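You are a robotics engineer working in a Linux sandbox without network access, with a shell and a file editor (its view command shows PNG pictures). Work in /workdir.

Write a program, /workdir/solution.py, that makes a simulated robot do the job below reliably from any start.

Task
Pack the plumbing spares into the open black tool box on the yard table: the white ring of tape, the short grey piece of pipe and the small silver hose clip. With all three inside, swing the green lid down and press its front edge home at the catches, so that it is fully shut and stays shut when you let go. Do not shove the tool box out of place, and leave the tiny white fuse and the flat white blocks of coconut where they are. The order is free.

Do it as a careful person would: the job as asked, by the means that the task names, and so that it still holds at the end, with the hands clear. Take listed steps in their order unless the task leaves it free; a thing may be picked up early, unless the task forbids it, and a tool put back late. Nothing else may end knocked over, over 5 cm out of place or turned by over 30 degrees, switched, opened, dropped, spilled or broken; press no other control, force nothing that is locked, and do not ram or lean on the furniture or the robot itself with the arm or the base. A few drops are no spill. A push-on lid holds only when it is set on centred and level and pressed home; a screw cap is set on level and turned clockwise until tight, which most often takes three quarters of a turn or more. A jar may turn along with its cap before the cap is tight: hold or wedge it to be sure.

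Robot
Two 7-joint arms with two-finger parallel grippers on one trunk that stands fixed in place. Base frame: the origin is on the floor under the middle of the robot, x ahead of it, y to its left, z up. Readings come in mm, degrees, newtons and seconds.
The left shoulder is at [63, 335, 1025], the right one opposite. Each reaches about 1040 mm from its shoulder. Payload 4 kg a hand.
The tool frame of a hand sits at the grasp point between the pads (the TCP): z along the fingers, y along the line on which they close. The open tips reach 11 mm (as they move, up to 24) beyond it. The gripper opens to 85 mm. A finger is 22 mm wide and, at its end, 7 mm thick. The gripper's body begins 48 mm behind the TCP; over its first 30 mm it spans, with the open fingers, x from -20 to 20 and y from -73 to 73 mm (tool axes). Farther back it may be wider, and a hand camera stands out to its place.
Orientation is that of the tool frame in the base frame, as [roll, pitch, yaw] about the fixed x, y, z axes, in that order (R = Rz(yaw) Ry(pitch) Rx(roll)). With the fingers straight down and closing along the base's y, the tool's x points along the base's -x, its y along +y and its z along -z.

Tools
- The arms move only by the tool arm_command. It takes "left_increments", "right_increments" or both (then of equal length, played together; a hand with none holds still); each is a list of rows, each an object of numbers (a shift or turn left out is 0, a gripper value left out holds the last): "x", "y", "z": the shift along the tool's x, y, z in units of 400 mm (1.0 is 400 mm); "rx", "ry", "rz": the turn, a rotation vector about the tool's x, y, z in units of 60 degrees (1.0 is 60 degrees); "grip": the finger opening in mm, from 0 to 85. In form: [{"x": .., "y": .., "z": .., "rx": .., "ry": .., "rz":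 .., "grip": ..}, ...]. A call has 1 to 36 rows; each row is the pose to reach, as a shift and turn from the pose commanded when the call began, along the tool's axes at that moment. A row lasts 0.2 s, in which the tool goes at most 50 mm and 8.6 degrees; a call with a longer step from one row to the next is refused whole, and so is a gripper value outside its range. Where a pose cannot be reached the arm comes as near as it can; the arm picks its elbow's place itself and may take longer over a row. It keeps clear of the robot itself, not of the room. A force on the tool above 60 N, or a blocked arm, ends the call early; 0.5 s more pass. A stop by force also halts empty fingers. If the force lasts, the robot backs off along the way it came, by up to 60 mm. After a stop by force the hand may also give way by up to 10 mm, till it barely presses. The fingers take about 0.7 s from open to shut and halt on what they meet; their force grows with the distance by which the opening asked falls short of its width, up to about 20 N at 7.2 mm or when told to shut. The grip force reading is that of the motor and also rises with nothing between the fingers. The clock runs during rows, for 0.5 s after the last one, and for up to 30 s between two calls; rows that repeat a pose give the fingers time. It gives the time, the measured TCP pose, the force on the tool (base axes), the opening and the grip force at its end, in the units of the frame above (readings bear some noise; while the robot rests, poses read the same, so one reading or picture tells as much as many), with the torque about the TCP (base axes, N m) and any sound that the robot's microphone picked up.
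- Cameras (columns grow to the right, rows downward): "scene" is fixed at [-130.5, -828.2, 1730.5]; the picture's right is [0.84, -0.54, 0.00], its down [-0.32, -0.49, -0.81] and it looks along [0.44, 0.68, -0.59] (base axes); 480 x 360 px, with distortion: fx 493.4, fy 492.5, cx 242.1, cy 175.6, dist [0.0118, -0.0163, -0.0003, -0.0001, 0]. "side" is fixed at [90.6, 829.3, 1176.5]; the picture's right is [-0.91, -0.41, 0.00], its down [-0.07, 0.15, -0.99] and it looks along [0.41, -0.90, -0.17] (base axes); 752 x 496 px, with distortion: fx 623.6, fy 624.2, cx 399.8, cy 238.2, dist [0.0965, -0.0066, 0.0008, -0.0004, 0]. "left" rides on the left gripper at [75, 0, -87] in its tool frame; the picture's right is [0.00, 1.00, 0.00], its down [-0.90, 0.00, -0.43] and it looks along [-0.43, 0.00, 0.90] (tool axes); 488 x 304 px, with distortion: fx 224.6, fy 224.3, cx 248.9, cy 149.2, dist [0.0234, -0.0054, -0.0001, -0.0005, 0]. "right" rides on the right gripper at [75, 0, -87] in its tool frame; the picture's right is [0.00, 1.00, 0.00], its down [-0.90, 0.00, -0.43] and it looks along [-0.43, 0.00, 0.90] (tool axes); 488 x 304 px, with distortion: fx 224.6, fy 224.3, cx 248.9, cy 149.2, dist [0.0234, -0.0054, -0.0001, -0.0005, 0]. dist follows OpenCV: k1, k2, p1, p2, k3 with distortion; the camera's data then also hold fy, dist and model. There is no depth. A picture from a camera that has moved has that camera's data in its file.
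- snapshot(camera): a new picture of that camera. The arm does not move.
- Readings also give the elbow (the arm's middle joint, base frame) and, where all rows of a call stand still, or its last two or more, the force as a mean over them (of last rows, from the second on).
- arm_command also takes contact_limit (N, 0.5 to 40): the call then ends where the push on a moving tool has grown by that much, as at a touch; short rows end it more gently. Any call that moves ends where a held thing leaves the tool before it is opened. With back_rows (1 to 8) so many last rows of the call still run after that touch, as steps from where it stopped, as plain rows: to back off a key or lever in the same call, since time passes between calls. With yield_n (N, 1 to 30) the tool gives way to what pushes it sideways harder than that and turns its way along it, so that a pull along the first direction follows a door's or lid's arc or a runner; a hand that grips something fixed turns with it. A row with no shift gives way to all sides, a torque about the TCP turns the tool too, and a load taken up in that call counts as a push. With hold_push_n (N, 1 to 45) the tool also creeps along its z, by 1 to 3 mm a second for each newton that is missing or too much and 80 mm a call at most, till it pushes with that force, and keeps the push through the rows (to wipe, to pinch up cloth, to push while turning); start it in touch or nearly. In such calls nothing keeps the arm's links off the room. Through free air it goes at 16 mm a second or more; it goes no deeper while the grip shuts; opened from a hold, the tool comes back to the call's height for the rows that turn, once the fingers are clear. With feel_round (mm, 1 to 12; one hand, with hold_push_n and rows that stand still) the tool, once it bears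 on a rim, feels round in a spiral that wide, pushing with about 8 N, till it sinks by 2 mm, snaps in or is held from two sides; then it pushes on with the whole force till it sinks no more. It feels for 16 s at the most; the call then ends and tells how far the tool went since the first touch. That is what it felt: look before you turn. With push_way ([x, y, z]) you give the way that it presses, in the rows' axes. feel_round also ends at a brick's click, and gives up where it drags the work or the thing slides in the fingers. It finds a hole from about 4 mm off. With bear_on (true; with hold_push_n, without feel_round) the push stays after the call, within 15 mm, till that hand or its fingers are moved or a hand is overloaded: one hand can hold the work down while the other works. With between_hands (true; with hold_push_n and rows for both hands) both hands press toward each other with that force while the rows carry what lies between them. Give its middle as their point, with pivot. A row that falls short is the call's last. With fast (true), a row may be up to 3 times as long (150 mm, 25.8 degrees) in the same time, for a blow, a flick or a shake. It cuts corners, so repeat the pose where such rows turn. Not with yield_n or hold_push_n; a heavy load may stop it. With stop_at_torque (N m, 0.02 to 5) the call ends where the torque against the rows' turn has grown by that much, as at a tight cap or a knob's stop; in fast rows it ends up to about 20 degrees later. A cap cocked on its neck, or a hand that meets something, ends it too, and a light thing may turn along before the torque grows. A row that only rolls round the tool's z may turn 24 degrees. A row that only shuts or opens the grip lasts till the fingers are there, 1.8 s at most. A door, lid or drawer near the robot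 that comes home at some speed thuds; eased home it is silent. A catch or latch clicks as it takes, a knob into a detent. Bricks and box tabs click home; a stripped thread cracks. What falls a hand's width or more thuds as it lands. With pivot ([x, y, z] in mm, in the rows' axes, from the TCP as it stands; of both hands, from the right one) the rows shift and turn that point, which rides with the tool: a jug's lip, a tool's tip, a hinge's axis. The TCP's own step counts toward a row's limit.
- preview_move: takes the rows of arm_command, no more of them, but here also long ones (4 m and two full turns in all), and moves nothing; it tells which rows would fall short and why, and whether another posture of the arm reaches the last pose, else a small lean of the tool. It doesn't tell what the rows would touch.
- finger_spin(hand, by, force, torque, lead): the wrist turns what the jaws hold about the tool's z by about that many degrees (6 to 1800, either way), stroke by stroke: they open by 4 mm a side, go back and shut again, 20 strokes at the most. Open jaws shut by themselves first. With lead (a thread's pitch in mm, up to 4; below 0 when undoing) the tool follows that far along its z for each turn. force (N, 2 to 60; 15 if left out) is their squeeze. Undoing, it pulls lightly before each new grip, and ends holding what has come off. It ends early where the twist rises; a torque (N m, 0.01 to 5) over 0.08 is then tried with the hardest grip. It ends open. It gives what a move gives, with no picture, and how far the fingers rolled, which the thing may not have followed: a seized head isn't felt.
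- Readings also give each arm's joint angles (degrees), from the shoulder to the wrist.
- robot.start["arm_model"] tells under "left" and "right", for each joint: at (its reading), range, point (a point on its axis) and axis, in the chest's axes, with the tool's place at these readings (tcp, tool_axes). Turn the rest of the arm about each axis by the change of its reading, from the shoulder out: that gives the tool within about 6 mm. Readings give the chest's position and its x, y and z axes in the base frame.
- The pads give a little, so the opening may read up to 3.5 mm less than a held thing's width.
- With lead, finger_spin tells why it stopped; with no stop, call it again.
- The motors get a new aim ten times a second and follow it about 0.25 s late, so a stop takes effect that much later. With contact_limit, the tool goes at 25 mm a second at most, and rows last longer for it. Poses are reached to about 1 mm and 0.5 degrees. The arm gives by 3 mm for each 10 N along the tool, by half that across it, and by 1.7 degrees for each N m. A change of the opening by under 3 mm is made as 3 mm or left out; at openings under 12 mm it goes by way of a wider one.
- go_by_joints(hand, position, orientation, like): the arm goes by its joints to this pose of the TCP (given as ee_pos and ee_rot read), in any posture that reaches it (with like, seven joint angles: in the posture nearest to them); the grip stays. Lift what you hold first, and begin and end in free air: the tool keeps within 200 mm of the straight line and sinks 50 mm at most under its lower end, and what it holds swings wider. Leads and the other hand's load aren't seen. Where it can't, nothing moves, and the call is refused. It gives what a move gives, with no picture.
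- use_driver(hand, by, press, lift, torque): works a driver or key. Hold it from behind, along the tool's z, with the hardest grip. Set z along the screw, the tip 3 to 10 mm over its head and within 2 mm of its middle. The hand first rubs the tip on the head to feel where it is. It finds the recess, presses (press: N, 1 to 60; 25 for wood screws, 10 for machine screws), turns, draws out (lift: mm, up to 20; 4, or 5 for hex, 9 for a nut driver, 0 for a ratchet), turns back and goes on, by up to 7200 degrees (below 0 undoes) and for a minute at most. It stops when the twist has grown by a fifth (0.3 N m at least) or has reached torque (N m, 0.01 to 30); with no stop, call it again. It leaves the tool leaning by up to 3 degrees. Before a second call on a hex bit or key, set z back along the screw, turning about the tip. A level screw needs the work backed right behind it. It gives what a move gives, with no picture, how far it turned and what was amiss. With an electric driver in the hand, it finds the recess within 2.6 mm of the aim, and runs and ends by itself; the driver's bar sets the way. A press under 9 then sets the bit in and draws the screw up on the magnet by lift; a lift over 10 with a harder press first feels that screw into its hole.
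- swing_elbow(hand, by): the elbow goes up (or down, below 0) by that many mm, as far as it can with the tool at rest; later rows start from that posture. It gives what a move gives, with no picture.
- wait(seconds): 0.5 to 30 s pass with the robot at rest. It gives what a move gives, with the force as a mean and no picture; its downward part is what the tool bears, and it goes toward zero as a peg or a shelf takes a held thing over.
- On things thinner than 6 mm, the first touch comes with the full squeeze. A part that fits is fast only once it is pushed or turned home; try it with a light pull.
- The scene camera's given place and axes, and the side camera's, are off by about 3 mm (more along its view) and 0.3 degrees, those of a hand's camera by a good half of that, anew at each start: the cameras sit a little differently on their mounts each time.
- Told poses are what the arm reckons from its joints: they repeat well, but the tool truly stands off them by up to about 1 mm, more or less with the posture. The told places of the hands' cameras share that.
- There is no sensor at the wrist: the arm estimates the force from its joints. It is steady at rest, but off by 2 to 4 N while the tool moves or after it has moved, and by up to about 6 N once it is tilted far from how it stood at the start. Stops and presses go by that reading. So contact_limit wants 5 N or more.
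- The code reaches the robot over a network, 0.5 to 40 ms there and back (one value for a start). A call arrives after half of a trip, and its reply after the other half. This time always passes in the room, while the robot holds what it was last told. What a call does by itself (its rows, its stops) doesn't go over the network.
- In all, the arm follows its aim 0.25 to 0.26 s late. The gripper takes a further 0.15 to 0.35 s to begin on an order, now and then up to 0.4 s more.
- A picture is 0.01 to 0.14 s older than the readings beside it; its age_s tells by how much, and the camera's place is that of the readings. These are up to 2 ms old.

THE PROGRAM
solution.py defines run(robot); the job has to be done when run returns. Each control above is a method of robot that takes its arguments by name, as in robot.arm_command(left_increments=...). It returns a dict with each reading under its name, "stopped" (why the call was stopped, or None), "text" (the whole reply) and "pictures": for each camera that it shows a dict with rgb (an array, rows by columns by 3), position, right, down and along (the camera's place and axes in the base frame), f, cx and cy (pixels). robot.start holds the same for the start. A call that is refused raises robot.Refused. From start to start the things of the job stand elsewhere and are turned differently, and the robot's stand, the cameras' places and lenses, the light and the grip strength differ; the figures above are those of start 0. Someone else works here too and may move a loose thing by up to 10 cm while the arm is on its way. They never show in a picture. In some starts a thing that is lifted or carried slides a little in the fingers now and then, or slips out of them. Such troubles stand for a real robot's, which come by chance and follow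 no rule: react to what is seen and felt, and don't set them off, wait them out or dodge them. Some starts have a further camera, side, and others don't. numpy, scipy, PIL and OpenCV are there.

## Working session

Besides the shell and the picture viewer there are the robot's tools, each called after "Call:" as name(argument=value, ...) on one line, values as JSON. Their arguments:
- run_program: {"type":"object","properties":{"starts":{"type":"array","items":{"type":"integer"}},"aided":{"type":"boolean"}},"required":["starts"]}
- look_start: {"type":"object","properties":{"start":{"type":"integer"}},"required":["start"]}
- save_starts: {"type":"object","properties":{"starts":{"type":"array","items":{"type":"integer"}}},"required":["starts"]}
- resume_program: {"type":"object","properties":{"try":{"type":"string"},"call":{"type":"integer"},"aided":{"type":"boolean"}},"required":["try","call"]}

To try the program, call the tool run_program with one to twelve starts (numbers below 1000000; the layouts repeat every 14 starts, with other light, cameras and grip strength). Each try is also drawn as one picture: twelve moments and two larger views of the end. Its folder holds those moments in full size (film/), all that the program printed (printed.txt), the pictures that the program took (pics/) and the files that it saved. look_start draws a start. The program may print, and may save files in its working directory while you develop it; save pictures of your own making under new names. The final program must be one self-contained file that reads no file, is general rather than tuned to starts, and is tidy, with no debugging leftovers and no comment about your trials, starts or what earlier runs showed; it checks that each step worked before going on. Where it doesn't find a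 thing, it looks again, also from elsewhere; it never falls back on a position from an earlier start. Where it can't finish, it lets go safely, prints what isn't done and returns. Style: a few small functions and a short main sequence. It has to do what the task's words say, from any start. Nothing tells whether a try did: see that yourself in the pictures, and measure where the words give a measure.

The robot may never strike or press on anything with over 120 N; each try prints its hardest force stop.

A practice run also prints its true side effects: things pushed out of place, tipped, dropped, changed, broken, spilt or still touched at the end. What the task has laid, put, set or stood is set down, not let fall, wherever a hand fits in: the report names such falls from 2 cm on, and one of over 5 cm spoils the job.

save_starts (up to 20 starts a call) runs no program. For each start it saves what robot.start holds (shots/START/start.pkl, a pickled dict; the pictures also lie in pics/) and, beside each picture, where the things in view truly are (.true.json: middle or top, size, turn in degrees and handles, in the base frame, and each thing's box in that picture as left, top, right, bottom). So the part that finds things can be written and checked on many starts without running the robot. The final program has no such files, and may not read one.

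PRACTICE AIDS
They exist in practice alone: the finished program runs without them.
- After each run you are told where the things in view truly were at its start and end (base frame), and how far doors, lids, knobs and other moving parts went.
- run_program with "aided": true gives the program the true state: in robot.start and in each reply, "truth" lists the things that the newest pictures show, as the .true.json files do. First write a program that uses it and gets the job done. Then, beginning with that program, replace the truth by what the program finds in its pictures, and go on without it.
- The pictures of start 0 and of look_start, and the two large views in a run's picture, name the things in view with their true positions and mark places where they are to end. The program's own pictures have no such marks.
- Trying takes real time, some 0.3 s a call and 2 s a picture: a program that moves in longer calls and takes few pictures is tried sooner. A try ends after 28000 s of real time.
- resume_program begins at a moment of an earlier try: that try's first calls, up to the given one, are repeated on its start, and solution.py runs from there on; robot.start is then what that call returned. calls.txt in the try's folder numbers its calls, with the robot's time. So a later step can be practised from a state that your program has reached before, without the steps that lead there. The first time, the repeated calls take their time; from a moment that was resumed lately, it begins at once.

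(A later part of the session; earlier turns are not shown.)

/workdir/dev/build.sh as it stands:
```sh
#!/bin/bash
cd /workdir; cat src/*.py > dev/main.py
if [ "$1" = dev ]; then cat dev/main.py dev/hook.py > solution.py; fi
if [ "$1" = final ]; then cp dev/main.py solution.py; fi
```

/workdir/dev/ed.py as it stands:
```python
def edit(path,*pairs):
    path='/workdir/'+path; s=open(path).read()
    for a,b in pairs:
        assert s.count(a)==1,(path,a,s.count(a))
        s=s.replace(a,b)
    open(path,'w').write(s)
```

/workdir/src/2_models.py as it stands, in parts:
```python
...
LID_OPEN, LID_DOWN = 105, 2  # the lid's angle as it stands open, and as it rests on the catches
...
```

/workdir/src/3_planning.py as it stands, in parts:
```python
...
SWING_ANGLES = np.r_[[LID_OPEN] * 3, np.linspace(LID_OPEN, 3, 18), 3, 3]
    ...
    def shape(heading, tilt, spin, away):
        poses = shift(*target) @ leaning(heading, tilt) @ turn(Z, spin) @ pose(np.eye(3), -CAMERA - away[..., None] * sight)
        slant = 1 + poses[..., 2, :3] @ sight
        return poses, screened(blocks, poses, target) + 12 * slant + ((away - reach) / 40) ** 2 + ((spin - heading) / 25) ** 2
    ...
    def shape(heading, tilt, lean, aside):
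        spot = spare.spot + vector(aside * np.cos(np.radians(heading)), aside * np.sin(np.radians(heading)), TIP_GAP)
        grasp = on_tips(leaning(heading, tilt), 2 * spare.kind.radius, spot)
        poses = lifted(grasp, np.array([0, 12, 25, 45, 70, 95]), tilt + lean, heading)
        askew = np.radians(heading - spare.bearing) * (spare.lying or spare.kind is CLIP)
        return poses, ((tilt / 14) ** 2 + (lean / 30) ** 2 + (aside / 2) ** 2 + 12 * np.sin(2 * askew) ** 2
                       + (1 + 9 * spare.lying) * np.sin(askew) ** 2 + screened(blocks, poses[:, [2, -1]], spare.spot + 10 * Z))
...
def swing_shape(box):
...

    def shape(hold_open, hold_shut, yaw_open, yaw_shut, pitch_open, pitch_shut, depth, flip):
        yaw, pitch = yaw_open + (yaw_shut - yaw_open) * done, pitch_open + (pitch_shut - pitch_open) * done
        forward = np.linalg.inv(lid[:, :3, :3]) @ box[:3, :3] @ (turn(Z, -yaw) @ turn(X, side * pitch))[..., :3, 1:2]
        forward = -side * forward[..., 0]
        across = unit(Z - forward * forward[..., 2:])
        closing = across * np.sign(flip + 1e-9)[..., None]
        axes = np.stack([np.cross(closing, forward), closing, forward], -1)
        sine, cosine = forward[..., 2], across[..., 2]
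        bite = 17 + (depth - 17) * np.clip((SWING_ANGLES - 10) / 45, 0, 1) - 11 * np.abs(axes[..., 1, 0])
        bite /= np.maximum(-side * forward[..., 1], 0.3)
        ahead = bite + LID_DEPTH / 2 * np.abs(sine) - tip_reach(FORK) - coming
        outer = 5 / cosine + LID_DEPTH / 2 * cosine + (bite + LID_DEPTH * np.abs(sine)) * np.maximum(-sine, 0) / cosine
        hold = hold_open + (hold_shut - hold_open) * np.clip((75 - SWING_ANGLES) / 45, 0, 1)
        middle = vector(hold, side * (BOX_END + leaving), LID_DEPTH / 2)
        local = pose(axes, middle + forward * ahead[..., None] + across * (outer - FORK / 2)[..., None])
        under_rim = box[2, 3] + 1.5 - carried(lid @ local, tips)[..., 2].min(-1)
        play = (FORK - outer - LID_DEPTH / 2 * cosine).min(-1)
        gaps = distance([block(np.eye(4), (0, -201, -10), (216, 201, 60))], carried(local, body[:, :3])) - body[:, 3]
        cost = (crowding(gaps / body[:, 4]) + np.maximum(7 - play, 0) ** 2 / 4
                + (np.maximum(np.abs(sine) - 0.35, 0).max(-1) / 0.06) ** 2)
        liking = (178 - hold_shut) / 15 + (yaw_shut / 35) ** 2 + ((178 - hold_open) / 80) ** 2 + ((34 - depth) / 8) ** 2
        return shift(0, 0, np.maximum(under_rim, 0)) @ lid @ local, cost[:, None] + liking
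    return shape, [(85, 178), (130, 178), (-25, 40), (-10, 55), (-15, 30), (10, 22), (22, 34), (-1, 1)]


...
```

Call:
run_program(starts=[56,54,55,71,62,66,67,58], aided=true)

```text
start 56: the program ran to its end; ended at 322 s after 149 calls; force stops 0; side effects: none; picture: runs/020_start56/film.png
truly, at the start (base frame, mm): tape roll middle [324.0, -81.0, 726.0], turned -134.0 degrees; tool box middle [670.0, 20.0, 781.0], turned 91.0 degrees; pipe socket middle [456.0, 35.0, 735.0], turned -138.0 degrees; hose clip middle [459.0, -18.0, 724.0], turned -2.0 degrees; tool box lid middle [496.0, 17.0, 937.0], turned to 105.0 degrees (shut 0.0, open 105.0); coconut piece middle [400.0, 100.0, 728.0], turned 167.0 degrees; coconut piece middle [400.0, 170.0, 728.0], turned -167.0 degrees
truly, at the end (base frame, mm): tape roll middle [694.0, -19.0, 730.0], turned -167.0 degrees; tool box middle [671.0, 19.0, 781.0], turned 91.0 degrees; pipe socket middle [731.0, -79.0, 739.0], turned -160.0 degrees; hose clip middle [664.0, 33.0, 728.0], turned 87.0 degrees; tool box lid middle [672.0, 19.0, 887.0], turned to -0.0 degrees (shut 0.0, open 105.0); coconut piece middle [480.0, 100.0, 728.0], turned -164.0 degrees; coconut piece middle [480.0, 170.0, 728.0], turned -173.0 degrees
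truly, parts that move: tool box lid turns from 0 (shut) to 105 (open) degrees: 105 at the start, -0 to 105 on the way, -0 at the end
Done: all three spares are in the box, and its lid is latched.
cpu 61 s, robot 322 s

start 54: the program ran to its end; ended at 323 s after 166 calls; force stops 0; side effects: none; picture: runs/020_start54/film.png
truly, at the start (base frame, mm): tape roll middle [357.0, 164.0, 726.0], turned 40.0 degrees; tool box middle [684.0, 143.0, 781.0], turned -90.0 degrees; pipe socket middle [476.0, -3.0, 735.0], turned -156.0 degrees; hose clip middle [468.0, 130.0, 724.0], turned -52.0 degrees; tool box lid middle [859.0, 142.0, 937.0], turned to 105.0 degrees (shut 0.0, open 105.0); grating roller middle [605.0, 500.0, 905.0], turned to 0.0 degrees (shut 0.0, open 360.0); coconut piece middle [400.0, 308.0, 728.0], turned -167.0 degrees; coconut piece middle [400.0, 238.0, 728.0], turned 167.0 degrees
truly, at the end (base frame, mm): tape roll middle [666.0, 91.0, 730.0], turned -32.0 degrees; tool box middle [679.0, 141.0, 781.0], turned -91.0 degrees; pipe socket middle [689.0, 149.0, 739.0], turned 91.0 degrees; hose clip middle [728.0, 98.0, 728.0], turned 2.0 degrees; tool box lid middle [678.0, 142.0, 887.0], turned to -0.0 degrees (shut 0.0, open 105.0); grating roller middle [605.0, 500.0, 905.0], turned to 0.0 degrees (shut 0.0, open 360.0); coconut piece middle [480.0, 238.0, 728.0], turned -164.0 degrees; coconut piece middle [480.0, 308.0, 728.0], turned -173.0 degrees; coconut piece middle [400.0, 238.0, 728.0], turned 167.0 degrees; coconut piece middle [400.0, 308.0, 728.0], turned -167.0 degrees; coconut bowl middle [588.0, 500.0, 768.0], turned 180.0 degrees; cartridge fuse middle [370.0, 408.0, 725.0], turned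 180.0 degrees
truly, parts that move: tool box lid turns from 0 (shut) to 105 (open) degrees: 105 at the start, -0 to 105 on the way, -0 at the end; grating roller turns from 0 (shut) to 360 (open) degrees: 0 at the start, 0 to 0 on the way, 0 at the end; grater switch turns from 0 (shut) to 50 (open) degrees: -0 at the start, -0 to -0 on the way, -0 at the end
Trying again: the fingers met something on their way round the lid.
Done: all three spares are in the box, and its lid is latched.
cpu 64 s, robot 323 s

start 55: the program ran to its end; ended at 297 s after 157 calls; force stops 0; side effects: none; picture: runs/020_start55/film.png
truly, at the start (base frame, mm): tape roll middle [409.0, -66.0, 726.0], turned 26.0 degrees; tool box middle [670.0, 193.0, 781.0], turned -90.0 degrees; pipe socket middle [505.0, 137.0, 735.0], turned 21.0 degrees; hose clip middle [454.0, 143.0, 724.0], turned -116.0 degrees; tool box lid middle [844.0, 193.0, 937.0], turned to 105.0 degrees (shut 0.0, open 105.0); grating roller middle [605.0, 500.0, 905.0], turned to 0.0 degrees (shut 0.0, open 360.0); coconut piece middle [400.0, 243.0, 728.0], turned 167.0 degrees; coconut piece middle [400.0, 313.0, 728.0], turned -167.0 degrees; coconut piece middle [480.0, 243.0, 728.0], turned -164.0 degrees
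truly, at the end (base frame, mm): tape roll middle [660.0, 139.0, 730.0], turned -40.0 degrees; tool box middle [664.0, 192.0, 781.0], turned -91.0 degrees; pipe socket middle [718.0, 111.0, 739.0], turned -25.0 degrees; hose clip middle [674.0, 197.0, 728.0], turned -126.0 degrees; tool box lid middle [663.0, 192.0, 887.0], turned to -0.0 degrees (shut 0.0, open 105.0); grating roller middle [605.0, 500.0, 905.0], turned to 0.0 degrees (shut 0.0, open 360.0); coconut piece middle [480.0, 313.0, 728.0], turned -173.0 degrees; coconut piece middle [480.0, 243.0, 728.0], turned -164.0 degrees; coconut piece middle [400.0, 313.0, 728.0], turned -167.0 degrees; coconut piece middle [400.0, 243.0, 728.0], turned 167.0 degrees; coconut bowl middle [588.0, 500.0, 768.0], turned -180.0 degrees; cartridge fuse middle [370.0, 413.0, 725.0], turned -180.0 degrees; grater switch middle [531.0, 645.0, 806.0], turned to -0.0 degrees (shut 0.0, open 50.0)
truly, parts that move: tool box lid turns from 0 (shut) to 105 (open) degrees: 105 at the start, -0 to 105 on the way, -0 at the end; grating roller turns from 0 (shut) to 360 (open) degrees: 0 at the start, 0 to 0 on the way, 0 at the end; grater switch turns from 0 (shut) to 50 (open) degrees: -0 at the start, -0 to -0 on the way, -0 at the end
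Trying again: the tape is no longer under the fingers.
Done: all three spares are in the box, and its lid is latched.
cpu 58 s, robot 297 s

start 71: the program ran to its end; ended at 279 s after 142 calls; force stops 0; side effects: none; picture: runs/020_start71/film.png
truly, at the start (base frame, mm): tape roll middle [461.0, -158.0, 726.0], turned -93.0 degrees; tool box middle [688.0, 30.0, 781.0], turned -90.0 degrees; pipe socket middle [553.0, -78.0, 735.0], turned -21.0 degrees; hose clip middle [389.0, -46.0, 724.0], turned 21.0 degrees; tool box lid middle [862.0, 30.0, 937.0], turned to 105.0 degrees (shut 0.0, open 105.0); coconut piece middle [418.0, 150.0, 728.0], turned -167.0 degrees
truly, at the end (base frame, mm): tape roll middle [669.0, 21.0, 730.0], turned -170.0 degrees; tool box middle [683.0, 27.0, 781.0], turned -91.0 degrees; pipe socket middle [739.0, 4.0, 739.0], turned -35.0 degrees; hose clip middle [669.0, -35.0, 728.0], turned -68.0 degrees; tool box lid middle [682.0, 27.0, 887.0], turned to -0.0 degrees (shut 0.0, open 105.0); coconut piece middle [498.0, 150.0, 728.0], turned -173.0 degrees; coconut piece middle [498.0, 80.0, 728.0], turned -164.0 degrees; coconut piece middle [418.0, 150.0, 728.0], turned -167.0 degrees; coconut piece middle [418.0, 80.0, 728.0], turned 167.0 degrees; cartridge fuse middle [388.0, 250.0, 725.0], turned 180.0 degrees; coconut bowl middle [638.0, 400.0, 768.0], turned 180.0 degrees
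truly, parts that move: tool box lid turns from 0 (shut) to 105 (open) degrees: 105 at the start, -0 to 105 on the way, -0 at the end; grater switch turns from 0 (shut) to 50 (open) degrees: -0 at the start, -0 to -0 on the way, -0 at the end
Done: all three spares are in the box, and its lid is latched.
cpu 52 s, robot 279 s

start 62: the program ran to its end; ended at 298 s after 162 calls; force stops 0; side effects: none; picture: runs/020_start62/film.png
truly, at the start (base frame, mm): tape roll middle [387.0, 59.0, 726.0], turned -70.0 degrees; tool box middle [645.0, 132.0, 781.0], turned -93.0 degrees; pipe socket middle [363.0, 141.0, 735.0], turned 86.0 degrees; hose clip middle [455.0, 90.0, 724.0], turned -151.0 degrees; tool box lid middle [819.0, 121.0, 937.0], turned to 105.0 degrees (shut 0.0, open 105.0)
truly, at the end (base frame, mm): tape roll middle [671.0, 91.0, 730.0], turned -79.0 degrees; tool box middle [644.0, 131.0, 781.0], turned -93.0 degrees; pipe socket middle [639.0, 143.0, 739.0], turned -32.0 degrees; hose clip middle [616.0, 49.0, 728.0], turned 121.0 degrees; tool box lid middle [643.0, 131.0, 887.0], turned to -0.0 degrees (shut 0.0, open 105.0); grating roller middle [605.0, 500.0, 905.0], turned to 0.0 degrees (shut 0.0, open 360.0); coconut piece middle [480.0, 210.0, 728.0], turned -164.0 degrees; coconut piece middle [480.0, 280.0, 728.0], turned -173.0 degrees; coconut piece middle [400.0, 210.0, 728.0], turned 167.0 degrees; coconut piece middle [400.0, 280.0, 728.0], turned -167.0 degrees; cartridge fuse middle [370.0, 380.0, 725.0], turned 180.0 degrees; coconut bowl middle [588.0, 500.0, 768.0], turned 180.0 degrees
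truly, parts that move: tool box lid turns from 0 (shut) to 105 (open) degrees: 105 at the start, -0 to 105 on the way, -0 at the end; grating roller turns from 0 (shut) to 360 (open) degrees: 0 at the start, 0 to 0 on the way, 0 at the end; grater switch turns from 0 (shut) to 50 (open) degrees: -0 at the start, -0 to -0 on the way, -0 at the end
Trying again: the arm was stopped on its way: stopped (right hand): the held thing left the tool; the commanded pose is now the measured one.
Done: all three spares are in the box, and its lid is latched.
cpu 57 s, robot 298 s

start 66: the program ran to its end; ended at 296 s after 147 calls; force stops 0; side effects: none; picture: runs/020_start66/film.png
truly, at the start (base frame, mm): tape roll middle [559.0, 46.0, 726.0], turned -23.0 degrees; tool box middle [720.0, 202.0, 781.0], turned -90.0 degrees; pipe socket middle [499.0, 13.0, 735.0], turned 84.0 degrees; hose clip middle [495.0, -39.0, 724.0], turned -17.0 degrees; tool box lid middle [895.0, 202.0, 937.0], turned to 105.0 degrees (shut 0.0, open 105.0)
truly, at the end (base frame, mm): tape roll middle [715.0, 107.0, 730.0], turned -49.0 degrees; tool box middle [716.0, 199.0, 781.0], turned -91.0 degrees; pipe socket middle [721.0, 182.0, 739.0], turned 3.0 degrees; hose clip middle [689.0, 173.0, 736.0], turned 6.0 degrees; tool box lid middle [715.0, 199.0, 887.0], turned to -0.0 degrees (shut 0.0, open 105.0); grating roller middle [655.0, 500.0, 905.0], turned to 0.0 degrees (shut 0.0, open 360.0); coconut piece middle [530.0, 322.0, 728.0], turned -173.0 degrees; coconut piece middle [530.0, 252.0, 728.0], turned -164.0 degrees; coconut piece middle [450.0, 322.0, 728.0], turned -167.0 degrees; coconut piece middle [450.0, 252.0, 728.0], turned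 167.0 degrees; coconut bowl middle [638.0, 500.0, 768.0], turned 180.0 degrees; cartridge fuse middle [420.0, 422.0, 725.0], turned 180.0 degrees; grater switch middle [581.0, 645.0, 806.0], turned to -0.0 degrees (shut 0.0, open 50.0)
truly, parts that move: tool box lid turns from 0 (shut) to 105 (open) degrees: 105 at the start, -0 to 105 on the way, -0 at the end; grater switch turns from 0 (shut) to 50 (open) degrees: -0 at the start, -0 to -0 on the way, -0 at the end; grating roller turns from 0 (shut) to 360 (open) degrees: 0 at the start, 0 to 0 on the way, 0 at the end
Done: all three spares are in the box, and its lid is latched.
cpu 58 s, robot 296 s

start 67: the program ran to its end; ended at 284 s after 142 calls; force stops 0; side effects: none; picture: runs/020_start67/film.png
truly, at the start (base frame, mm): tape roll middle [438.0, -82.0, 726.0], turned 175.0 degrees; tool box middle [637.0, 64.0, 781.0], turned -103.0 degrees; pipe socket middle [374.0, -36.0, 735.0], turned 102.0 degrees; hose clip middle [383.0, 16.0, 724.0], turned -137.0 degrees; tool box lid middle [807.0, 25.0, 937.0], turned to 105.0 degrees (shut 0.0, open 105.0); coconut piece middle [339.0, 130.0, 728.0], turned 167.0 degrees; coconut piece middle [339.0, 200.0, 728.0], turned -167.0 degrees; coconut piece middle [419.0, 130.0, 728.0], turned -164.0 degrees; coconut piece middle [419.0, 200.0, 728.0], turned -173.0 degrees
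truly, at the end (base frame, mm): tape roll middle [647.0, 38.0, 730.0], turned 169.0 degrees; tool box middle [636.0, 62.0, 781.0], turned -103.0 degrees; pipe socket middle [634.0, 98.0, 739.0], turned -13.0 degrees; hose clip middle [607.0, 1.0, 728.0], turned 53.0 degrees; tool box lid middle [635.0, 62.0, 887.0], turned to -0.0 degrees (shut 0.0, open 105.0); coconut piece middle [419.0, 200.0, 728.0], turned -173.0 degrees; coconut piece middle [419.0, 130.0, 728.0], turned -164.0 degrees; coconut piece middle [339.0, 200.0, 728.0], turned -167.0 degrees; coconut piece middle [339.0, 130.0, 728.0], turned 167.0 degrees; coconut bowl middle [588.0, 450.0, 768.0], turned 180.0 degrees; cartridge fuse middle [309.0, 300.0, 725.0], turned 180.0 degrees
truly, parts that move: tool box lid turns from 0 (shut) to 105 (open) degrees: 105 at the start, -0 to 105 on the way, -0 at the end; grater switch turns from 0 (shut) to 50 (open) degrees: -0 at the start, -0 to -0 on the way, -0 at the end
Done: all three spares are in the box, and its lid is latched.
cpu 49 s, robot 284 s

start 58: the program ran to its end; ended at 316 s after 149 calls; force stops 0; side effects: none; picture: runs/020_start58/film.png
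truly, at the start (base frame, mm): tape roll middle [352.0, -26.0, 726.0], turned -103.0 degrees; tool box middle [658.0, 102.0, 781.0], turned 92.0 degrees; pipe socket middle [487.0, -21.0, 735.0], turned -169.0 degrees; hose clip middle [477.0, 83.0, 724.0], turned 69.0 degrees; tool box lid middle [484.0, 96.0, 937.0], turned to 105.0 degrees (shut 0.0, open 105.0); grating roller middle [555.0, 500.0, 905.0], turned to 0.0 degrees (shut 0.0, open 360.0); coconut piece middle [430.0, 209.0, 728.0], turned -164.0 degrees; coconut piece middle [350.0, 209.0, 728.0], turned 167.0 degrees; coconut piece middle [430.0, 279.0, 728.0], turned -173.0 degrees; coconut piece middle [350.0, 279.0, 728.0], turned -167.0 degrees
truly, at the end (base frame, mm): tape roll middle [643.0, 69.0, 730.0], turned -160.0 degrees; tool box middle [658.0, 101.0, 781.0], turned 92.0 degrees; pipe socket middle [715.0, 76.0, 739.0], turned -132.0 degrees; hose clip middle [718.0, 16.0, 728.0], turned 92.0 degrees; tool box lid middle [659.0, 101.0, 887.0], turned to -0.0 degrees (shut 0.0, open 105.0); grating roller middle [555.0, 500.0, 905.0], turned to 0.0 degrees (shut 0.0, open 360.0); coconut piece middle [430.0, 209.0, 728.0], turned -164.0 degrees; coconut piece middle [430.0, 279.0, 728.0], turned -173.0 degrees; coconut bowl middle [538.0, 500.0, 768.0], turned 180.0 degrees
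truly, parts that move: tool box lid turns from 0 (shut) to 105 (open) degrees: 105 at the start, -0 to 105 on the way, -0 at the end; grating roller turns from 0 (shut) to 360 (open) degrees: 0 at the start, 0 to 0 on the way, 0 at the end
Done: all three spares are in the box, and its lid is latched.
cpu 70 s, robot 316 s
```

```bash
cd /workdir/dev && export OMP_NUM_THREADS=1; python t_fork.py '020_*'; for s in 54 55 71 66; do echo == $s; tail -12 ../runs/020_start$s/dev.txt | cut -c1-220; done; cat t_log.py
```

```text
020_start54 STOP hold 119 fwd [ 0.33 -0.89  0.32] bite [24. 17.] [39. 47.] z [70. 70.] [-2. -2.] gap 5.6 #18 dF [ 1. -5.  1.] moved [0. 0.]
020_start54      hold 103 fwd [ 0.31 -0.9   0.31] bite [21. 28.] [51. 43.] z [74. 74.] [2. 2.] gap 8.3 #20 dF [-2.  1.  0.] moved [-5. -2.]
020_start55      hold 104 fwd [ 0.3  -0.9   0.31] bite [27. 20.] [43. 50.] z [70. 70.] [-2. -2.] gap 6.0 #18 dF [ 2. -1. -0.] moved [-6. -1.]
020_start56      hold 172 fwd [0.17 0.98 0.12] bite [29. 33.] [41. 38.] z [65. 65.] [-10. -10.] gap 6.1 #7 dF [-1.  2.  1.] moved [ 0. -2.]
020_start58      hold 183 fwd [0.19 0.93 0.31] bite [36. 32.] [55. 59.] z [72. 72.] [-0. -0.] gap 2.7 #7 dF [-0.  1.  0.] moved [ 0. -1.]
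020_start62      hold 177 fwd [ 0.1  -0.97  0.23] bite [31. 29.] [47. 49.] z [62. 62.] [-12. -12.] gap 0.0 #15 dF [-3. -1.  1.] moved [-1. -1.]
020_start66      hold 113 fwd [ 0.18 -0.93  0.33] bite [27. 32.] [56. 52.] z [75. 75.] [3. 3.] gap 6.7 #20 dF [ 0. -0.  1.] moved [-4. -3.]
020_start67      hold 176 fwd [-0.   -0.99 -0.16] bite [47. 47.] [34. 34.] z [57. 56.] [-19. -18.] gap 1.0 #16 dF [-1.  1.  0.] moved [-1. -2.]
020_start71      hold 101 fwd [ 0.07 -0.93  0.36] bite [27. 29.] [56. 54.] z [71. 71.] [-0. -0.] gap 4.9 #20 dF [-2. -3. -2.] moved [-5. -3.]
== 54
  lid match 2 1.71 105.0 [ 0.5  5.7 -0.4 -1.1]
[131] refit [-3.7  2.8 -0.4  0.1]
   REFUSED go_by_joints it found no way there; nothing moved {'position': [815.0, -117.0, 917.0], 'orientation': [58.0, 66.0, 128.0], 'like': [-6.0, 84.0, 1.0, 51.0, -111.0, 88.0, -64.0]}
[139] refit [-4.5  2.6 -0.4 -0.2]
  [142] 284s arm_c [617.9, -107.1, 893.3] F [-3.6, 0.6, 3.5] w 75.9  {'heard': 'click'}
    plan cost 5.5 3s n1
  lid match 105 0.45 -0.0 [-46.9  26.   -0.4  -0.7]
  lid match 2 1.78 -0.0 [ 0.1  3.1 -0.4 -0.5]
[156] pressed 14 True click
[163] pressed 14 True click
Done: all three spares are in the box, and its lid is latched.
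cpu 64 s, robot 323 s
== 55
[108] picked w 21.6 z 719.5 tilt 4
[123]   see t 0.94 (668,138) e3 | p 0.71 (725,110) e3 | h 0.69 (683,199) e3
[123] refit [ 1.2  3.4 -0.5  0.2]
[132] refit [ 0.4  3.5 -0.5  0.1]
  [135] 258s arm_c [599.0, -59.9, 893.0] F [-1.1, 5.2, 0.2] w 76.5  {'heard': 'click'}
    plan cost 5.6 3s n1
  lid match 105 0.39 -0.0 [-48.1  23.9  -0.5  -0.9]
  lid match 2 1.47 -0.0 [-1.5  0.4 -0.5  0.2]
[149] pressed 14 True click
[156] pressed 14 True click
Done: all three spares are in the box, and its lid is latched.
cpu 58 s, robot 297 s
== 71
[92] picked w 21.6 z 720.1 tilt 4
[107]   see t 0.93 (674,24) e1 | p 0.73 (744,7) e0 | h 0.88 (674,-28) e1
[107] refit [ 0.6  0.3  0.1 -0.2]
[117] refit [ 0.2  0.   0.1 -0.2]
  [120] 238s arm_c [617.3, -219.3, 892.5] F [4.7, 3.5, 1.7] w 75.9  {'heard': 'click'}
    plan cost 5.4 3s n1
  lid match 105 0.43 -0.0 [ 1.4 25.2  0.1 -0.1]
  lid match 2 2.00 -0.0 [ 1.4 -1.7  0.1 -0.1]
[134] pressed 14 True click
[141] pressed 14 True click
Done: all three spares are in the box, and its lid is latched.
cpu 52 s, robot 279 s
== 66
[97] picked w 21.6 z 719.7 tilt 5
[112]   see t 0.94 (720,111) e2 | p 0.74 (723,185) e3 | h 0.48 (694,177) e5
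[112] refit [ 4.9  0.  -0.3 -0.5]
[122] refit [-2.5 -1.6 -0.3  0.3]
  [125] 254s arm_c [652.1, -46.7, 892.4] F [0.9, 1.6, 3.0] w 75.9  {'heard': 'click'}
    plan cost 6.0 3s n1
  lid match 105 0.42 -0.0 [ 42.5 -16.   -0.3  13.6]
  lid match 2 1.47 -0.0 [ 0.6 -1.8 -0.3 -0.9]
[139] pressed 14 True click
[146] pressed 14 True click
Done: all three spares are in the box, and its lid is latched.
cpu 58 s, robot 296 s
import pickle,sys,numpy as np
L=pickle.load(open('/workdir/runs/%s/log.pkl'%sys.argv[1],'rb'))
for i,(n,k,r) in enumerate(L):
    if int(sys.argv[2])<=i<=int(sys.argv[3]):
        tb=[t for t in r.get('truth') or [] if t['name'] in('tool box','tool box lid')]
        print(i,n[:8],len(k.get('right_increments',[])),k.get('contact_limit',''),r.get('right_ee_pos',''),r.get('right_ee_rot',''),'F',r.get('right_ft_force',''),np.round(r.get('right_joint angles',[])).astype(int).tolist(),str(r.get('stopped'))[:60],[(t['centre'],t.get('now',t.get('yaw'))) for t in tb][:1])
```

View /workdir/runs/020_start55/film.png

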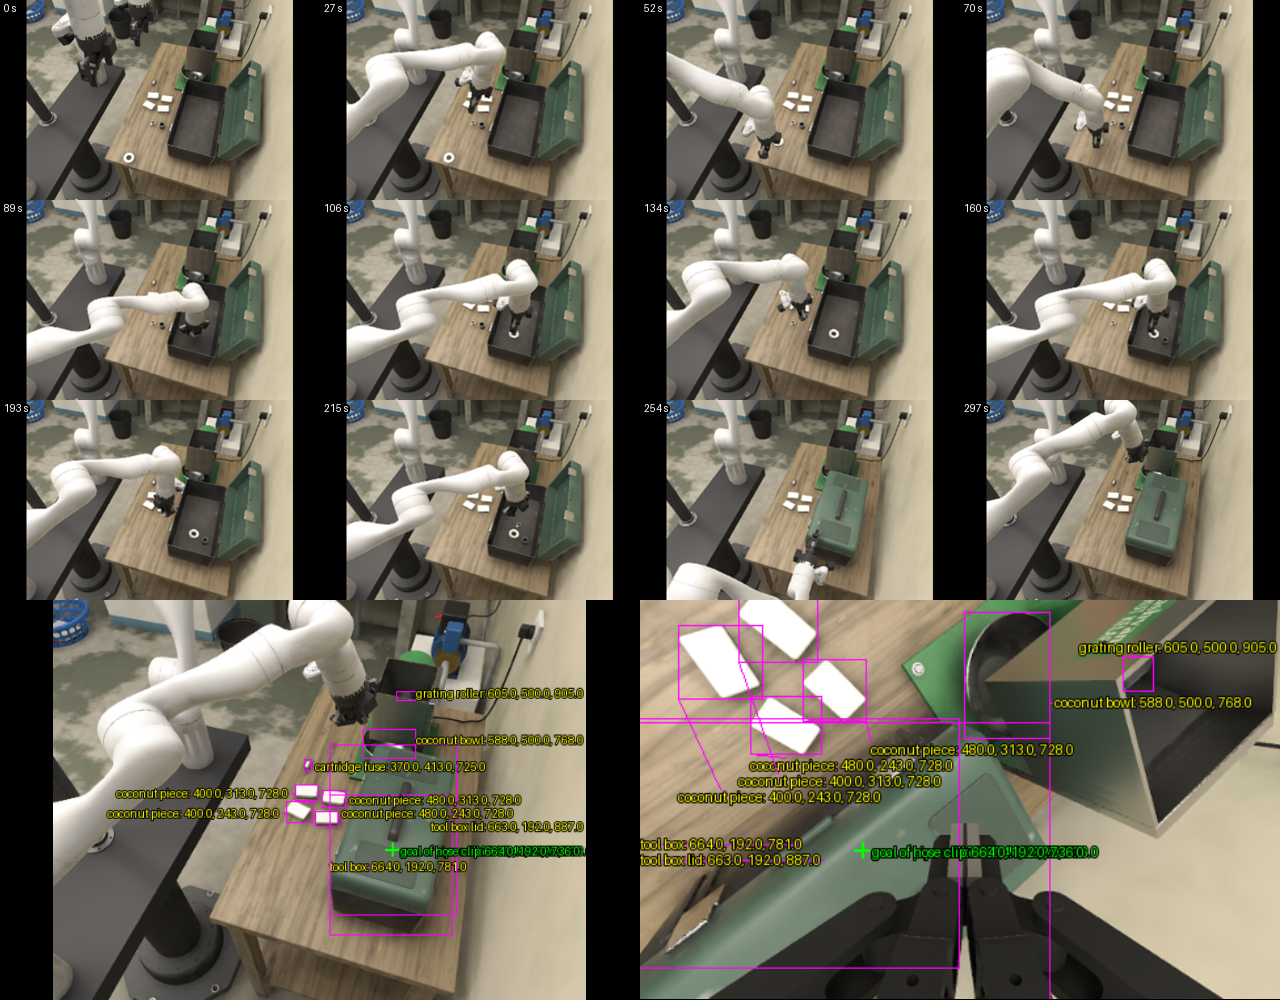

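```bash
cd /workdir/dev && cat t_swing.py; python - <<'E'
from ed import edit
edit('src/3_planning.py',("def shape(hold_open, hold_shut, yaw_open, yaw_shut, pitch_open, pitch_shut, depth, flip):","def shape(hold_open, hold_shut, slide_end, yaw_open, yaw_shut, pitch_open, pitch_shut, depth, flip):"),
("np.clip((75 - SWING_ANGLES) / 45, 0, 1)","np.minimum((LID_OPEN - SWING_ANGLES) / (LID_OPEN - slide_end), 1)"),
("""        liking = (178 - hold_shut) / 15 + (yaw_shut / 35) ** 2 + ((178 - hold_open) / 80) ** 2 + ((34 - depth) / 8) ** 2
""","""        liking = ((178 - hold_shut) / 15 + ((178 - hold[:, 3:8].mean(-1, keepdims=True)) / 45) ** 2
                  + (yaw_shut / 35) ** 2 + ((34 - depth) / 8) ** 2)
"""),
("[(85, 178), (130, 178), (-25, 40)","[(85, 178), (130, 178), (20, 90), (-25, 40)"))
E
bash build.sh none
```

```text
from t_sp import *
import pickle,main
np.set_printoptions(precision=0,suppress=True,linewidth=220)
for s in map(int,sys.argv[1:]):
    d=pickle.load(open(f'/workdir/shots/{s}/start.pkl','rb')); arm=Arm(d,'right'); now=np.array([29, 68, 15, 16, -24, 99, 114.]); box=true_box(s)
    B=room_blocks(box)+box_blocks(box,None); H=hand_spheres(FORK); t=time.process_time()
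    try: w=plan_stroke(arm,now,*swing_shape(box),B,H,0)
    except Trouble: print(s,'FAIL'); continue
    loc=np.linalg.inv(lid_frame(box,SWING_ANGLES))@w.poses; sg=np.sign(loc[3,2,1]); side=-np.sign(box[1,1]); I=[3,7,11,15,18,20]
    o=carried(loc,vector([-11,11],sg*38,tip_reach(76))); n=carried(loc,vector([-11,11],-sg*38,tip_reach(76)))
    far=(carried(w.poses,H[:,:3])[...,0]+H[:,3]).max(); _,g=arm.gaps(w.joints,B,H)
    print(s,'far ' if box[0,0]<0 else 'near','c%.1f %.0fs'%(w.cost,time.process_time()-t),'hold',o[[3,20],:,0].mean(-1),'outer',(200-side*o[I,:,1]).max(-1),'inner',(200-side*n[I,:,1]).max(-1),'sine',100*loc[I,2,2],'xmax %.0f gap %.2f'%(far,g.min()),'z',(o[20,:,2].min(),n[20,:,2].max())[0].round(),flush=True)
```

```bash
cd /workdir/dev && export OMP_NUM_THREADS=1; sed -i 's/box_blocks(box,None)/box_blocks(box)/; s/o\[\[3,20\],:,0\]/o[[3,4,5,6,7,9,20],:,0]/' t_swing.py; (python t_swing.py 1 6 10 0 2 3 4 > /tmp/a.txt & python t_swing.py 11 12 13 5 7 8 9 > /tmp/b.txt; wait); cat /tmp/a.txt /tmp/b.txt
```

```text
1 far  c1.5 3s hold [ 97. 129. 162. 177. 175. 173. 174.] outer [29. 29. 30. 29. 34. 39.] inner [56. 53. 41. 23. 16. 15.] sine [ 35.  31.  14.  -8. -24. -32.] xmax 895 gap 0.72 z 71.0
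6 far  c0.8 1s hold [157. 158. 160. 162. 164. 167. 172.] outer [32. 32. 33. 35. 36. 38.] inner [54. 44. 33. 24. 16. 15.] sine [ 31.  17.  -0. -17. -26. -31.] xmax 861 gap 0.71 z 72.0
10 far  c1.5 4s hold [ 83. 119. 155. 172. 171. 171. 179.] outer [30. 31. 32. 34. 33. 33.] inner [57. 46. 33. 23. 16. 15.] sine [ 35.  20.   2. -14. -22. -24.] xmax 926 gap 0.66 z 73.0
0 near c1.1 1s hold [176. 176. 176. 176. 177. 176. 187.] outer [33. 33. 36. 38. 36. 34.] inner [50. 44. 34. 24. 17. 15.] sine [ 23.  14.  -3. -19. -26. -27.] xmax 782 gap 0.69 z 73.0
2 near c1.1 1s hold [175. 175. 174. 173. 173. 173. 187.] outer [33. 34. 43. 43. 36. 32.] inner [47. 36. 33. 24. 17. 15.] sine [ 18.   3. -14. -25. -27. -24.] xmax 773 gap 0.67 z 73.0
3 near c0.6 1s hold [171. 174. 176. 178. 176. 174. 180.] outer [32. 33. 34. 33. 35. 38.] inner [56. 52. 40. 24. 17. 15.] sine [ 31.  25.   8. -12. -25. -30.] xmax 876 gap 0.71 z 72.0
4 near c4.2 15s hold [187. 181. 175. 169. 163. 157. 164.] outer [40. 43. 47. 42. 33. 28.] inner [30. 30. 30. 23. 16. 15.] sine [-14. -17. -24. -27. -25. -21.] xmax 861 gap 0.52 z 75.0
11 far  c0.8 1s hold [178. 177. 177. 176. 176. 174. 175.] outer [33. 33. 36. 35. 36. 39.] inner [34. 35. 33. 24. 16. 15.] sine [  2.   2.  -4. -16. -26. -32.] xmax 820 gap 0.72 z 71.0
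12 far  c1.7 3s hold [102. 134. 166. 181. 179. 175. 175.] outer [32. 32. 32. 28. 32. 37.] inner [54. 55. 46. 25. 17. 15.] sine [ 30.  31.  18.  -4. -21. -30.] xmax 891 gap 0.71 z 72.0
13 far  c1.5 3s hold [ 89. 124. 159. 176. 175. 173. 178.] outer [31. 31. 32. 32. 34. 37.] inner [55. 50. 38. 23. 16. 15.] sine [ 32.  25.   9. -11. -24. -29.] xmax 875 gap 0.71 z 72.0
5 near c0.7 1s hold [165. 164. 164. 164. 164. 165. 179.] outer [32. 33. 40. 42. 39. 37.] inner [53. 39. 32. 24. 17. 15.] sine [ 29.   9. -11. -25. -30. -30.] xmax 731 gap 0.71 z 72.0
7 near c1.2 3s hold [179. 178. 177. 176. 175. 175. 187.] outer [32. 32. 34. 37. 33. 30.] inner [56. 46. 33. 23. 17. 15.] sine [ 32.  18.  -1. -17. -22. -21.] xmax 812 gap 0.60 z 74.0
8 near c3.7 13s hold [187. 184. 182. 180. 178. 175. 174.] outer [39. 42. 47. 42. 33. 28.] inner [28. 28. 29. 22. 16. 15.] sine [-15. -18. -25. -29. -26. -21.] xmax 938 gap 0.58 z 75.0
9 near c0.5 1s hold [165. 164. 164. 165. 165. 166. 178.] outer [32. 33. 38. 40. 38. 37.] inner [54. 40. 32. 23. 17. 15.] sine [ 30.  11.  -8. -23. -28. -29.] xmax 876 gap 0.71 z 72.0
```

```bash
cd /workdir/dev && bash build.sh dev
```

```text
(no output)
```

Call:
run_program(starts=[85,80,82,83,60,64], aided=true)

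```text
start 85: the program ran to its end; ended at 308 s after 160 calls; force stops 0; side effects: none; picture: runs/021_start85/film.png
truly, at the start (base frame, mm): tape roll middle [461.0, -158.0, 726.0], turned -93.0 degrees; tool box middle [688.0, 30.0, 781.0], turned -90.0 degrees; pipe socket middle [553.0, -78.0, 735.0], turned -21.0 degrees; hose clip middle [389.0, -46.0, 724.0], turned 21.0 degrees; tool box lid middle [862.0, 30.0, 937.0], turned to 105.0 degrees (shut 0.0, open 105.0); coconut piece middle [418.0, 150.0, 728.0], turned -167.0 degrees; coconut piece middle [418.0, 80.0, 728.0], turned 167.0 degrees
truly, at the end (base frame, mm): tape roll middle [713.0, 18.0, 730.0], turned -112.0 degrees; tool box middle [687.0, 28.0, 781.0], turned -90.0 degrees; pipe socket middle [735.0, -53.0, 739.0], turned -41.0 degrees; hose clip middle [663.0, -29.0, 728.0], turned -53.0 degrees; tool box lid middle [686.0, 28.0, 887.0], turned to -0.0 degrees (shut 0.0, open 105.0); grating roller middle [655.0, 400.0, 905.0], turned to 0.0 degrees (shut 0.0, open 360.0); coconut piece middle [498.0, 150.0, 728.0], turned -173.0 degrees; coconut piece middle [498.0, 80.0, 728.0], turned -164.0 degrees; coconut piece middle [418.0, 150.0, 728.0], turned -167.0 degrees; coconut piece middle [418.0, 80.0, 728.0], turned 167.0 degrees; cartridge fuse middle [388.0, 250.0, 725.0], turned 180.0 degrees; coconut bowl middle [638.0, 400.0, 768.0], turned 180.0 degrees
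truly, parts that move: tool box lid turns from 0 (shut) to 105 (open) degrees: 105 at the start, -0 to 105 on the way, -0 at the end; grating roller turns from 0 (shut) to 360 (open) degrees: 0 at the start, 0 to 0 on the way, 0 at the end; grater switch turns from 0 (shut) to 50 (open) degrees: -0 at the start, -0 to -0 on the way, -0 at the end
Trying again: the pipe is no longer under the fingers.
Done: all three spares are in the box, and its lid is latched.
cpu 67 s, robot 308 s

start 80: the program ran to its end; ended at 318 s after 164 calls; force stops 0; side effects: none; picture: runs/021_start80/film.png
truly, at the start (base frame, mm): tape roll middle [559.0, 46.0, 726.0], turned -23.0 degrees; tool box middle [720.0, 202.0, 781.0], turned -90.0 degrees; pipe socket middle [499.0, 13.0, 735.0], turned 84.0 degrees; hose clip middle [495.0, -39.0, 724.0], turned -17.0 degrees; tool box lid middle [895.0, 202.0, 937.0], turned to 105.0 degrees (shut 0.0, open 105.0)
truly, at the end (base frame, mm): tape roll middle [717.0, 119.0, 730.0], turned -49.0 degrees; tool box middle [719.0, 201.0, 781.0], turned -90.0 degrees; pipe socket middle [742.0, 190.0, 739.0], turned 1.0 degrees; hose clip middle [789.0, 110.0, 728.0], turned 21.0 degrees; tool box lid middle [718.0, 201.0, 887.0], turned to -0.0 degrees (shut 0.0, open 105.0); grating roller middle [655.0, 500.0, 905.0], turned to 0.0 degrees (shut 0.0, open 360.0); coconut piece middle [530.0, 322.0, 728.0], turned -173.0 degrees; coconut piece middle [530.0, 252.0, 728.0], turned -164.0 degrees; coconut piece middle [450.0, 322.0, 728.0], turned -167.0 degrees; coconut piece middle [450.0, 252.0, 728.0], turned 167.0 degrees; coconut bowl middle [638.0, 500.0, 768.0], turned 180.0 degrees; cartridge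 fuse middle [420.0, 422.0, 725.0], turned 180.0 degrees; grater switch middle [581.0, 645.0, 806.0], turned to -0.0 degrees (shut 0.0, open 50.0)
truly, parts that move: tool box lid turns from 0 (shut) to 105 (open) degrees: 105 at the start, -0 to 105 on the way, -0 at the end; grating roller turns from 0 (shut) to 360 (open) degrees: 0 at the start, 0 to 0 on the way, 0 at the end; grater switch turns from 0 (shut) to 50 (open) degrees: -0 at the start, -0 to -0 on the way, -0 at the end
Trying again: the hose clip is no longer under the fingers.
Done: all three spares are in the box, and its lid is latched.
cpu 72 s, robot 318 s

start 82: the program ran to its end; ended at 311 s after 159 calls; force stops 0; side effects: none; picture: runs/021_start82/film.png
truly, at the start (base frame, mm): tape roll middle [357.0, 164.0, 726.0], turned 40.0 degrees; tool box middle [684.0, 143.0, 781.0], turned -90.0 degrees; pipe socket middle [476.0, -3.0, 735.0], turned -156.0 degrees; hose clip middle [468.0, 130.0, 724.0], turned -52.0 degrees; tool box lid middle [859.0, 142.0, 937.0], turned to 105.0 degrees (shut 0.0, open 105.0)
truly, at the end (base frame, mm): tape roll middle [676.0, 102.0, 730.0], turned -30.0 degrees; tool box middle [683.0, 141.0, 781.0], turned -90.0 degrees; pipe socket middle [734.0, 81.0, 739.0], turned -173.0 degrees; hose clip middle [681.0, 166.0, 728.0], turned -129.0 degrees; tool box lid middle [682.0, 141.0, 887.0], turned to -0.0 degrees (shut 0.0, open 105.0); grating roller middle [605.0, 500.0, 905.0], turned to 0.0 degrees (shut 0.0, open 360.0); coconut piece middle [480.0, 238.0, 728.0], turned -164.0 degrees; coconut piece middle [480.0, 308.0, 728.0], turned -173.0 degrees; coconut piece middle [400.0, 238.0, 728.0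], turned 167.0 degrees; coconut piece middle [400.0, 308.0, 728.0], turned -167.0 degrees; coconut bowl middle [588.0, 500.0, 768.0], turned 180.0 degrees; cartridge fuse middle [370.0, 408.0, 725.0], turned 180.0 degrees
truly, parts that move: tool box lid turns from 0 (shut) to 105 (open) degrees: 105 at the start, -0 to 105 on the way, -0 at the end; grating roller turns from 0 (shut) to 360 (open) degrees: 0 at the start, 0 to 0 on the way, 0 at the end; grater switch turns from 0 (shut) to 50 (open) degrees: -0 at the start, -0 to -0 on the way, -0 at the end
Trying again: the pipe is no longer under the fingers.
Done: all three spares are in the box, and its lid is latched.
cpu 69 s, robot 311 s

start 83: the program ran to its end; ended at 282 s after 143 calls; force stops 0; side effects: none; picture: runs/021_start83/film.png
truly, at the start (base frame, mm): tape roll middle [409.0, -66.0, 726.0], turned 26.0 degrees; tool box middle [670.0, 193.0, 781.0], turned -90.0 degrees; pipe socket middle [505.0, 137.0, 735.0], turned 21.0 degrees; hose clip middle [454.0, 143.0, 724.0], turned -117.0 degrees; tool box lid middle [845.0, 193.0, 937.0], turned to 105.0 degrees (shut 0.0, open 105.0)
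truly, at the end (base frame, mm): tape roll middle [662.0, 145.0, 730.0], turned -35.0 degrees; tool box middle [669.0, 191.0, 781.0], turned -90.0 degrees; pipe socket middle [725.0, 125.0, 739.0], turned 60.0 degrees; hose clip middle [656.0, 91.0, 728.0], turned 105.0 degrees; tool box lid middle [668.0, 191.0, 887.0], turned to -0.0 degrees (shut 0.0, open 105.0); grating roller middle [605.0, 500.0, 905.0], turned to 0.0 degrees (shut 0.0, open 360.0); coconut piece middle [480.0, 313.0, 728.0], turned -173.0 degrees; coconut piece middle [480.0, 243.0, 728.0], turned -164.0 degrees; coconut piece middle [400.0, 313.0, 728.0], turned -167.0 degrees; coconut piece middle [400.0, 243.0, 728.0], turned 167.0 degrees; coconut bowl middle [588.0, 500.0, 768.0], turned 180.0 degrees; cartridge fuse middle [370.0, 413.0, 725.0], turned 180.0 degrees; grater switch middle [531.0, 645.0, 806.0], turned to -0.0 degrees (shut 0.0, open 50.0)
truly, parts that move: tool box lid turns from 0 (shut) to 105 (open) degrees: 105 at the start, -0 to 105 on the way, -0 at the end; grating roller turns from 0 (shut) to 360 (open) degrees: 0 at the start, 0 to 0 on the way, 0 at the end; grater switch turns from 0 (shut) to 50 (open) degrees: -0 at the start, -0 to -0 on the way, -0 at the end
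Done: all three spares are in the box, and its lid is latched.
cpu 58 s, robot 282 s

start 60: the program ran to its end; ended at 359 s after 164 calls; force stops 0; side effects: none; picture: runs/021_start60/film.png
truly, at the start (base frame, mm): tape roll middle [351.0, 28.0, 726.0], turned -178.0 degrees; tool box middle [679.0, 131.0, 781.0], turned 113.0 degrees; pipe socket middle [448.0, 96.0, 735.0], turned -19.0 degrees; hose clip middle [463.0, 5.0, 724.0], turned 18.0 degrees; tool box lid middle [519.0, 62.0, 937.0], turned to 105.0 degrees (shut 0.0, open 105.0)
truly, at the end (base frame, mm): tape roll middle [714.0, 30.0, 730.0], turned -151.0 degrees; tool box middle [681.0, 123.0, 781.0], turned 112.0 degrees; pipe socket middle [764.0, 74.0, 739.0], turned -17.0 degrees; hose clip middle [690.0, 94.0, 728.0], turned -89.0 degrees; tool box lid middle [682.0, 124.0, 887.0], turned to -0.0 degrees (shut 0.0, open 105.0); coconut bowl middle [588.0, 500.0, 768.0], turned 180.0 degrees; coconut piece middle [438.0, 250.0, 728.0], turned -173.0 degrees; coconut piece middle [438.0, 180.0, 728.0], turned -164.0 degrees
truly, parts that move: tool box lid turns from 0 (shut) to 105 (open) degrees: 105 at the start, -0 to 105 on the way, -0 at the end
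Trying again: the tape is no longer under the fingers.
Done: all three spares are in the box, and its lid is latched.
cpu 94 s, robot 360 s

start 64: the program ran to its end; ended at 415 s after 174 calls; force stops 0; side effects: none; picture: runs/021_start64/film.png
truly, at the start (base frame, mm): tape roll middle [408.0, -61.0, 726.0], turned 47.0 degrees; tool box middle [794.0, 5.0, 781.0], turned 100.0 degrees; pipe socket middle [594.0, -130.0, 735.0], turned 152.0 degrees; hose clip middle [412.0, -164.0, 724.0], turned 92.0 degrees; tool box lid middle [622.0, -25.0, 937.0], turned to 105.0 degrees (shut 0.0, open 105.0)
truly, at the end (base frame, mm): tape roll middle [808.0, -62.0, 730.0], turned -66.0 degrees; tool box middle [794.0, 1.0, 781.0], turned 99.0 degrees; pipe socket middle [827.0, -144.0, 739.0], turned -116.0 degrees; hose clip middle [856.0, -10.0, 728.0], turned 59.0 degrees; tool box lid middle [795.0, 1.0, 887.0], turned to -0.0 degrees (shut 0.0, open 105.0); coconut piece middle [561.0, 150.0, 728.0], turned -173.0 degrees; coconut piece middle [561.0, 80.0, 728.0], turned -164.0 degrees; coconut bowl middle [638.0, 400.0, 768.0], turned 180.0 degrees
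truly, parts that move: tool box lid turns from 0 (shut) to 105 (open) degrees: 105 at the start, -0 to 105 on the way, -0 at the end; grating roller turns from 0 (shut) to 360 (open) degrees: 0 at the start, 0 to 0 on the way, 0 at the end
Trying again: the tape is no longer under the fingers.
Trying again: there is no clear way there.
Done: all three spares are in the box, and its lid is latched.
cpu 122 s, robot 415 s
```

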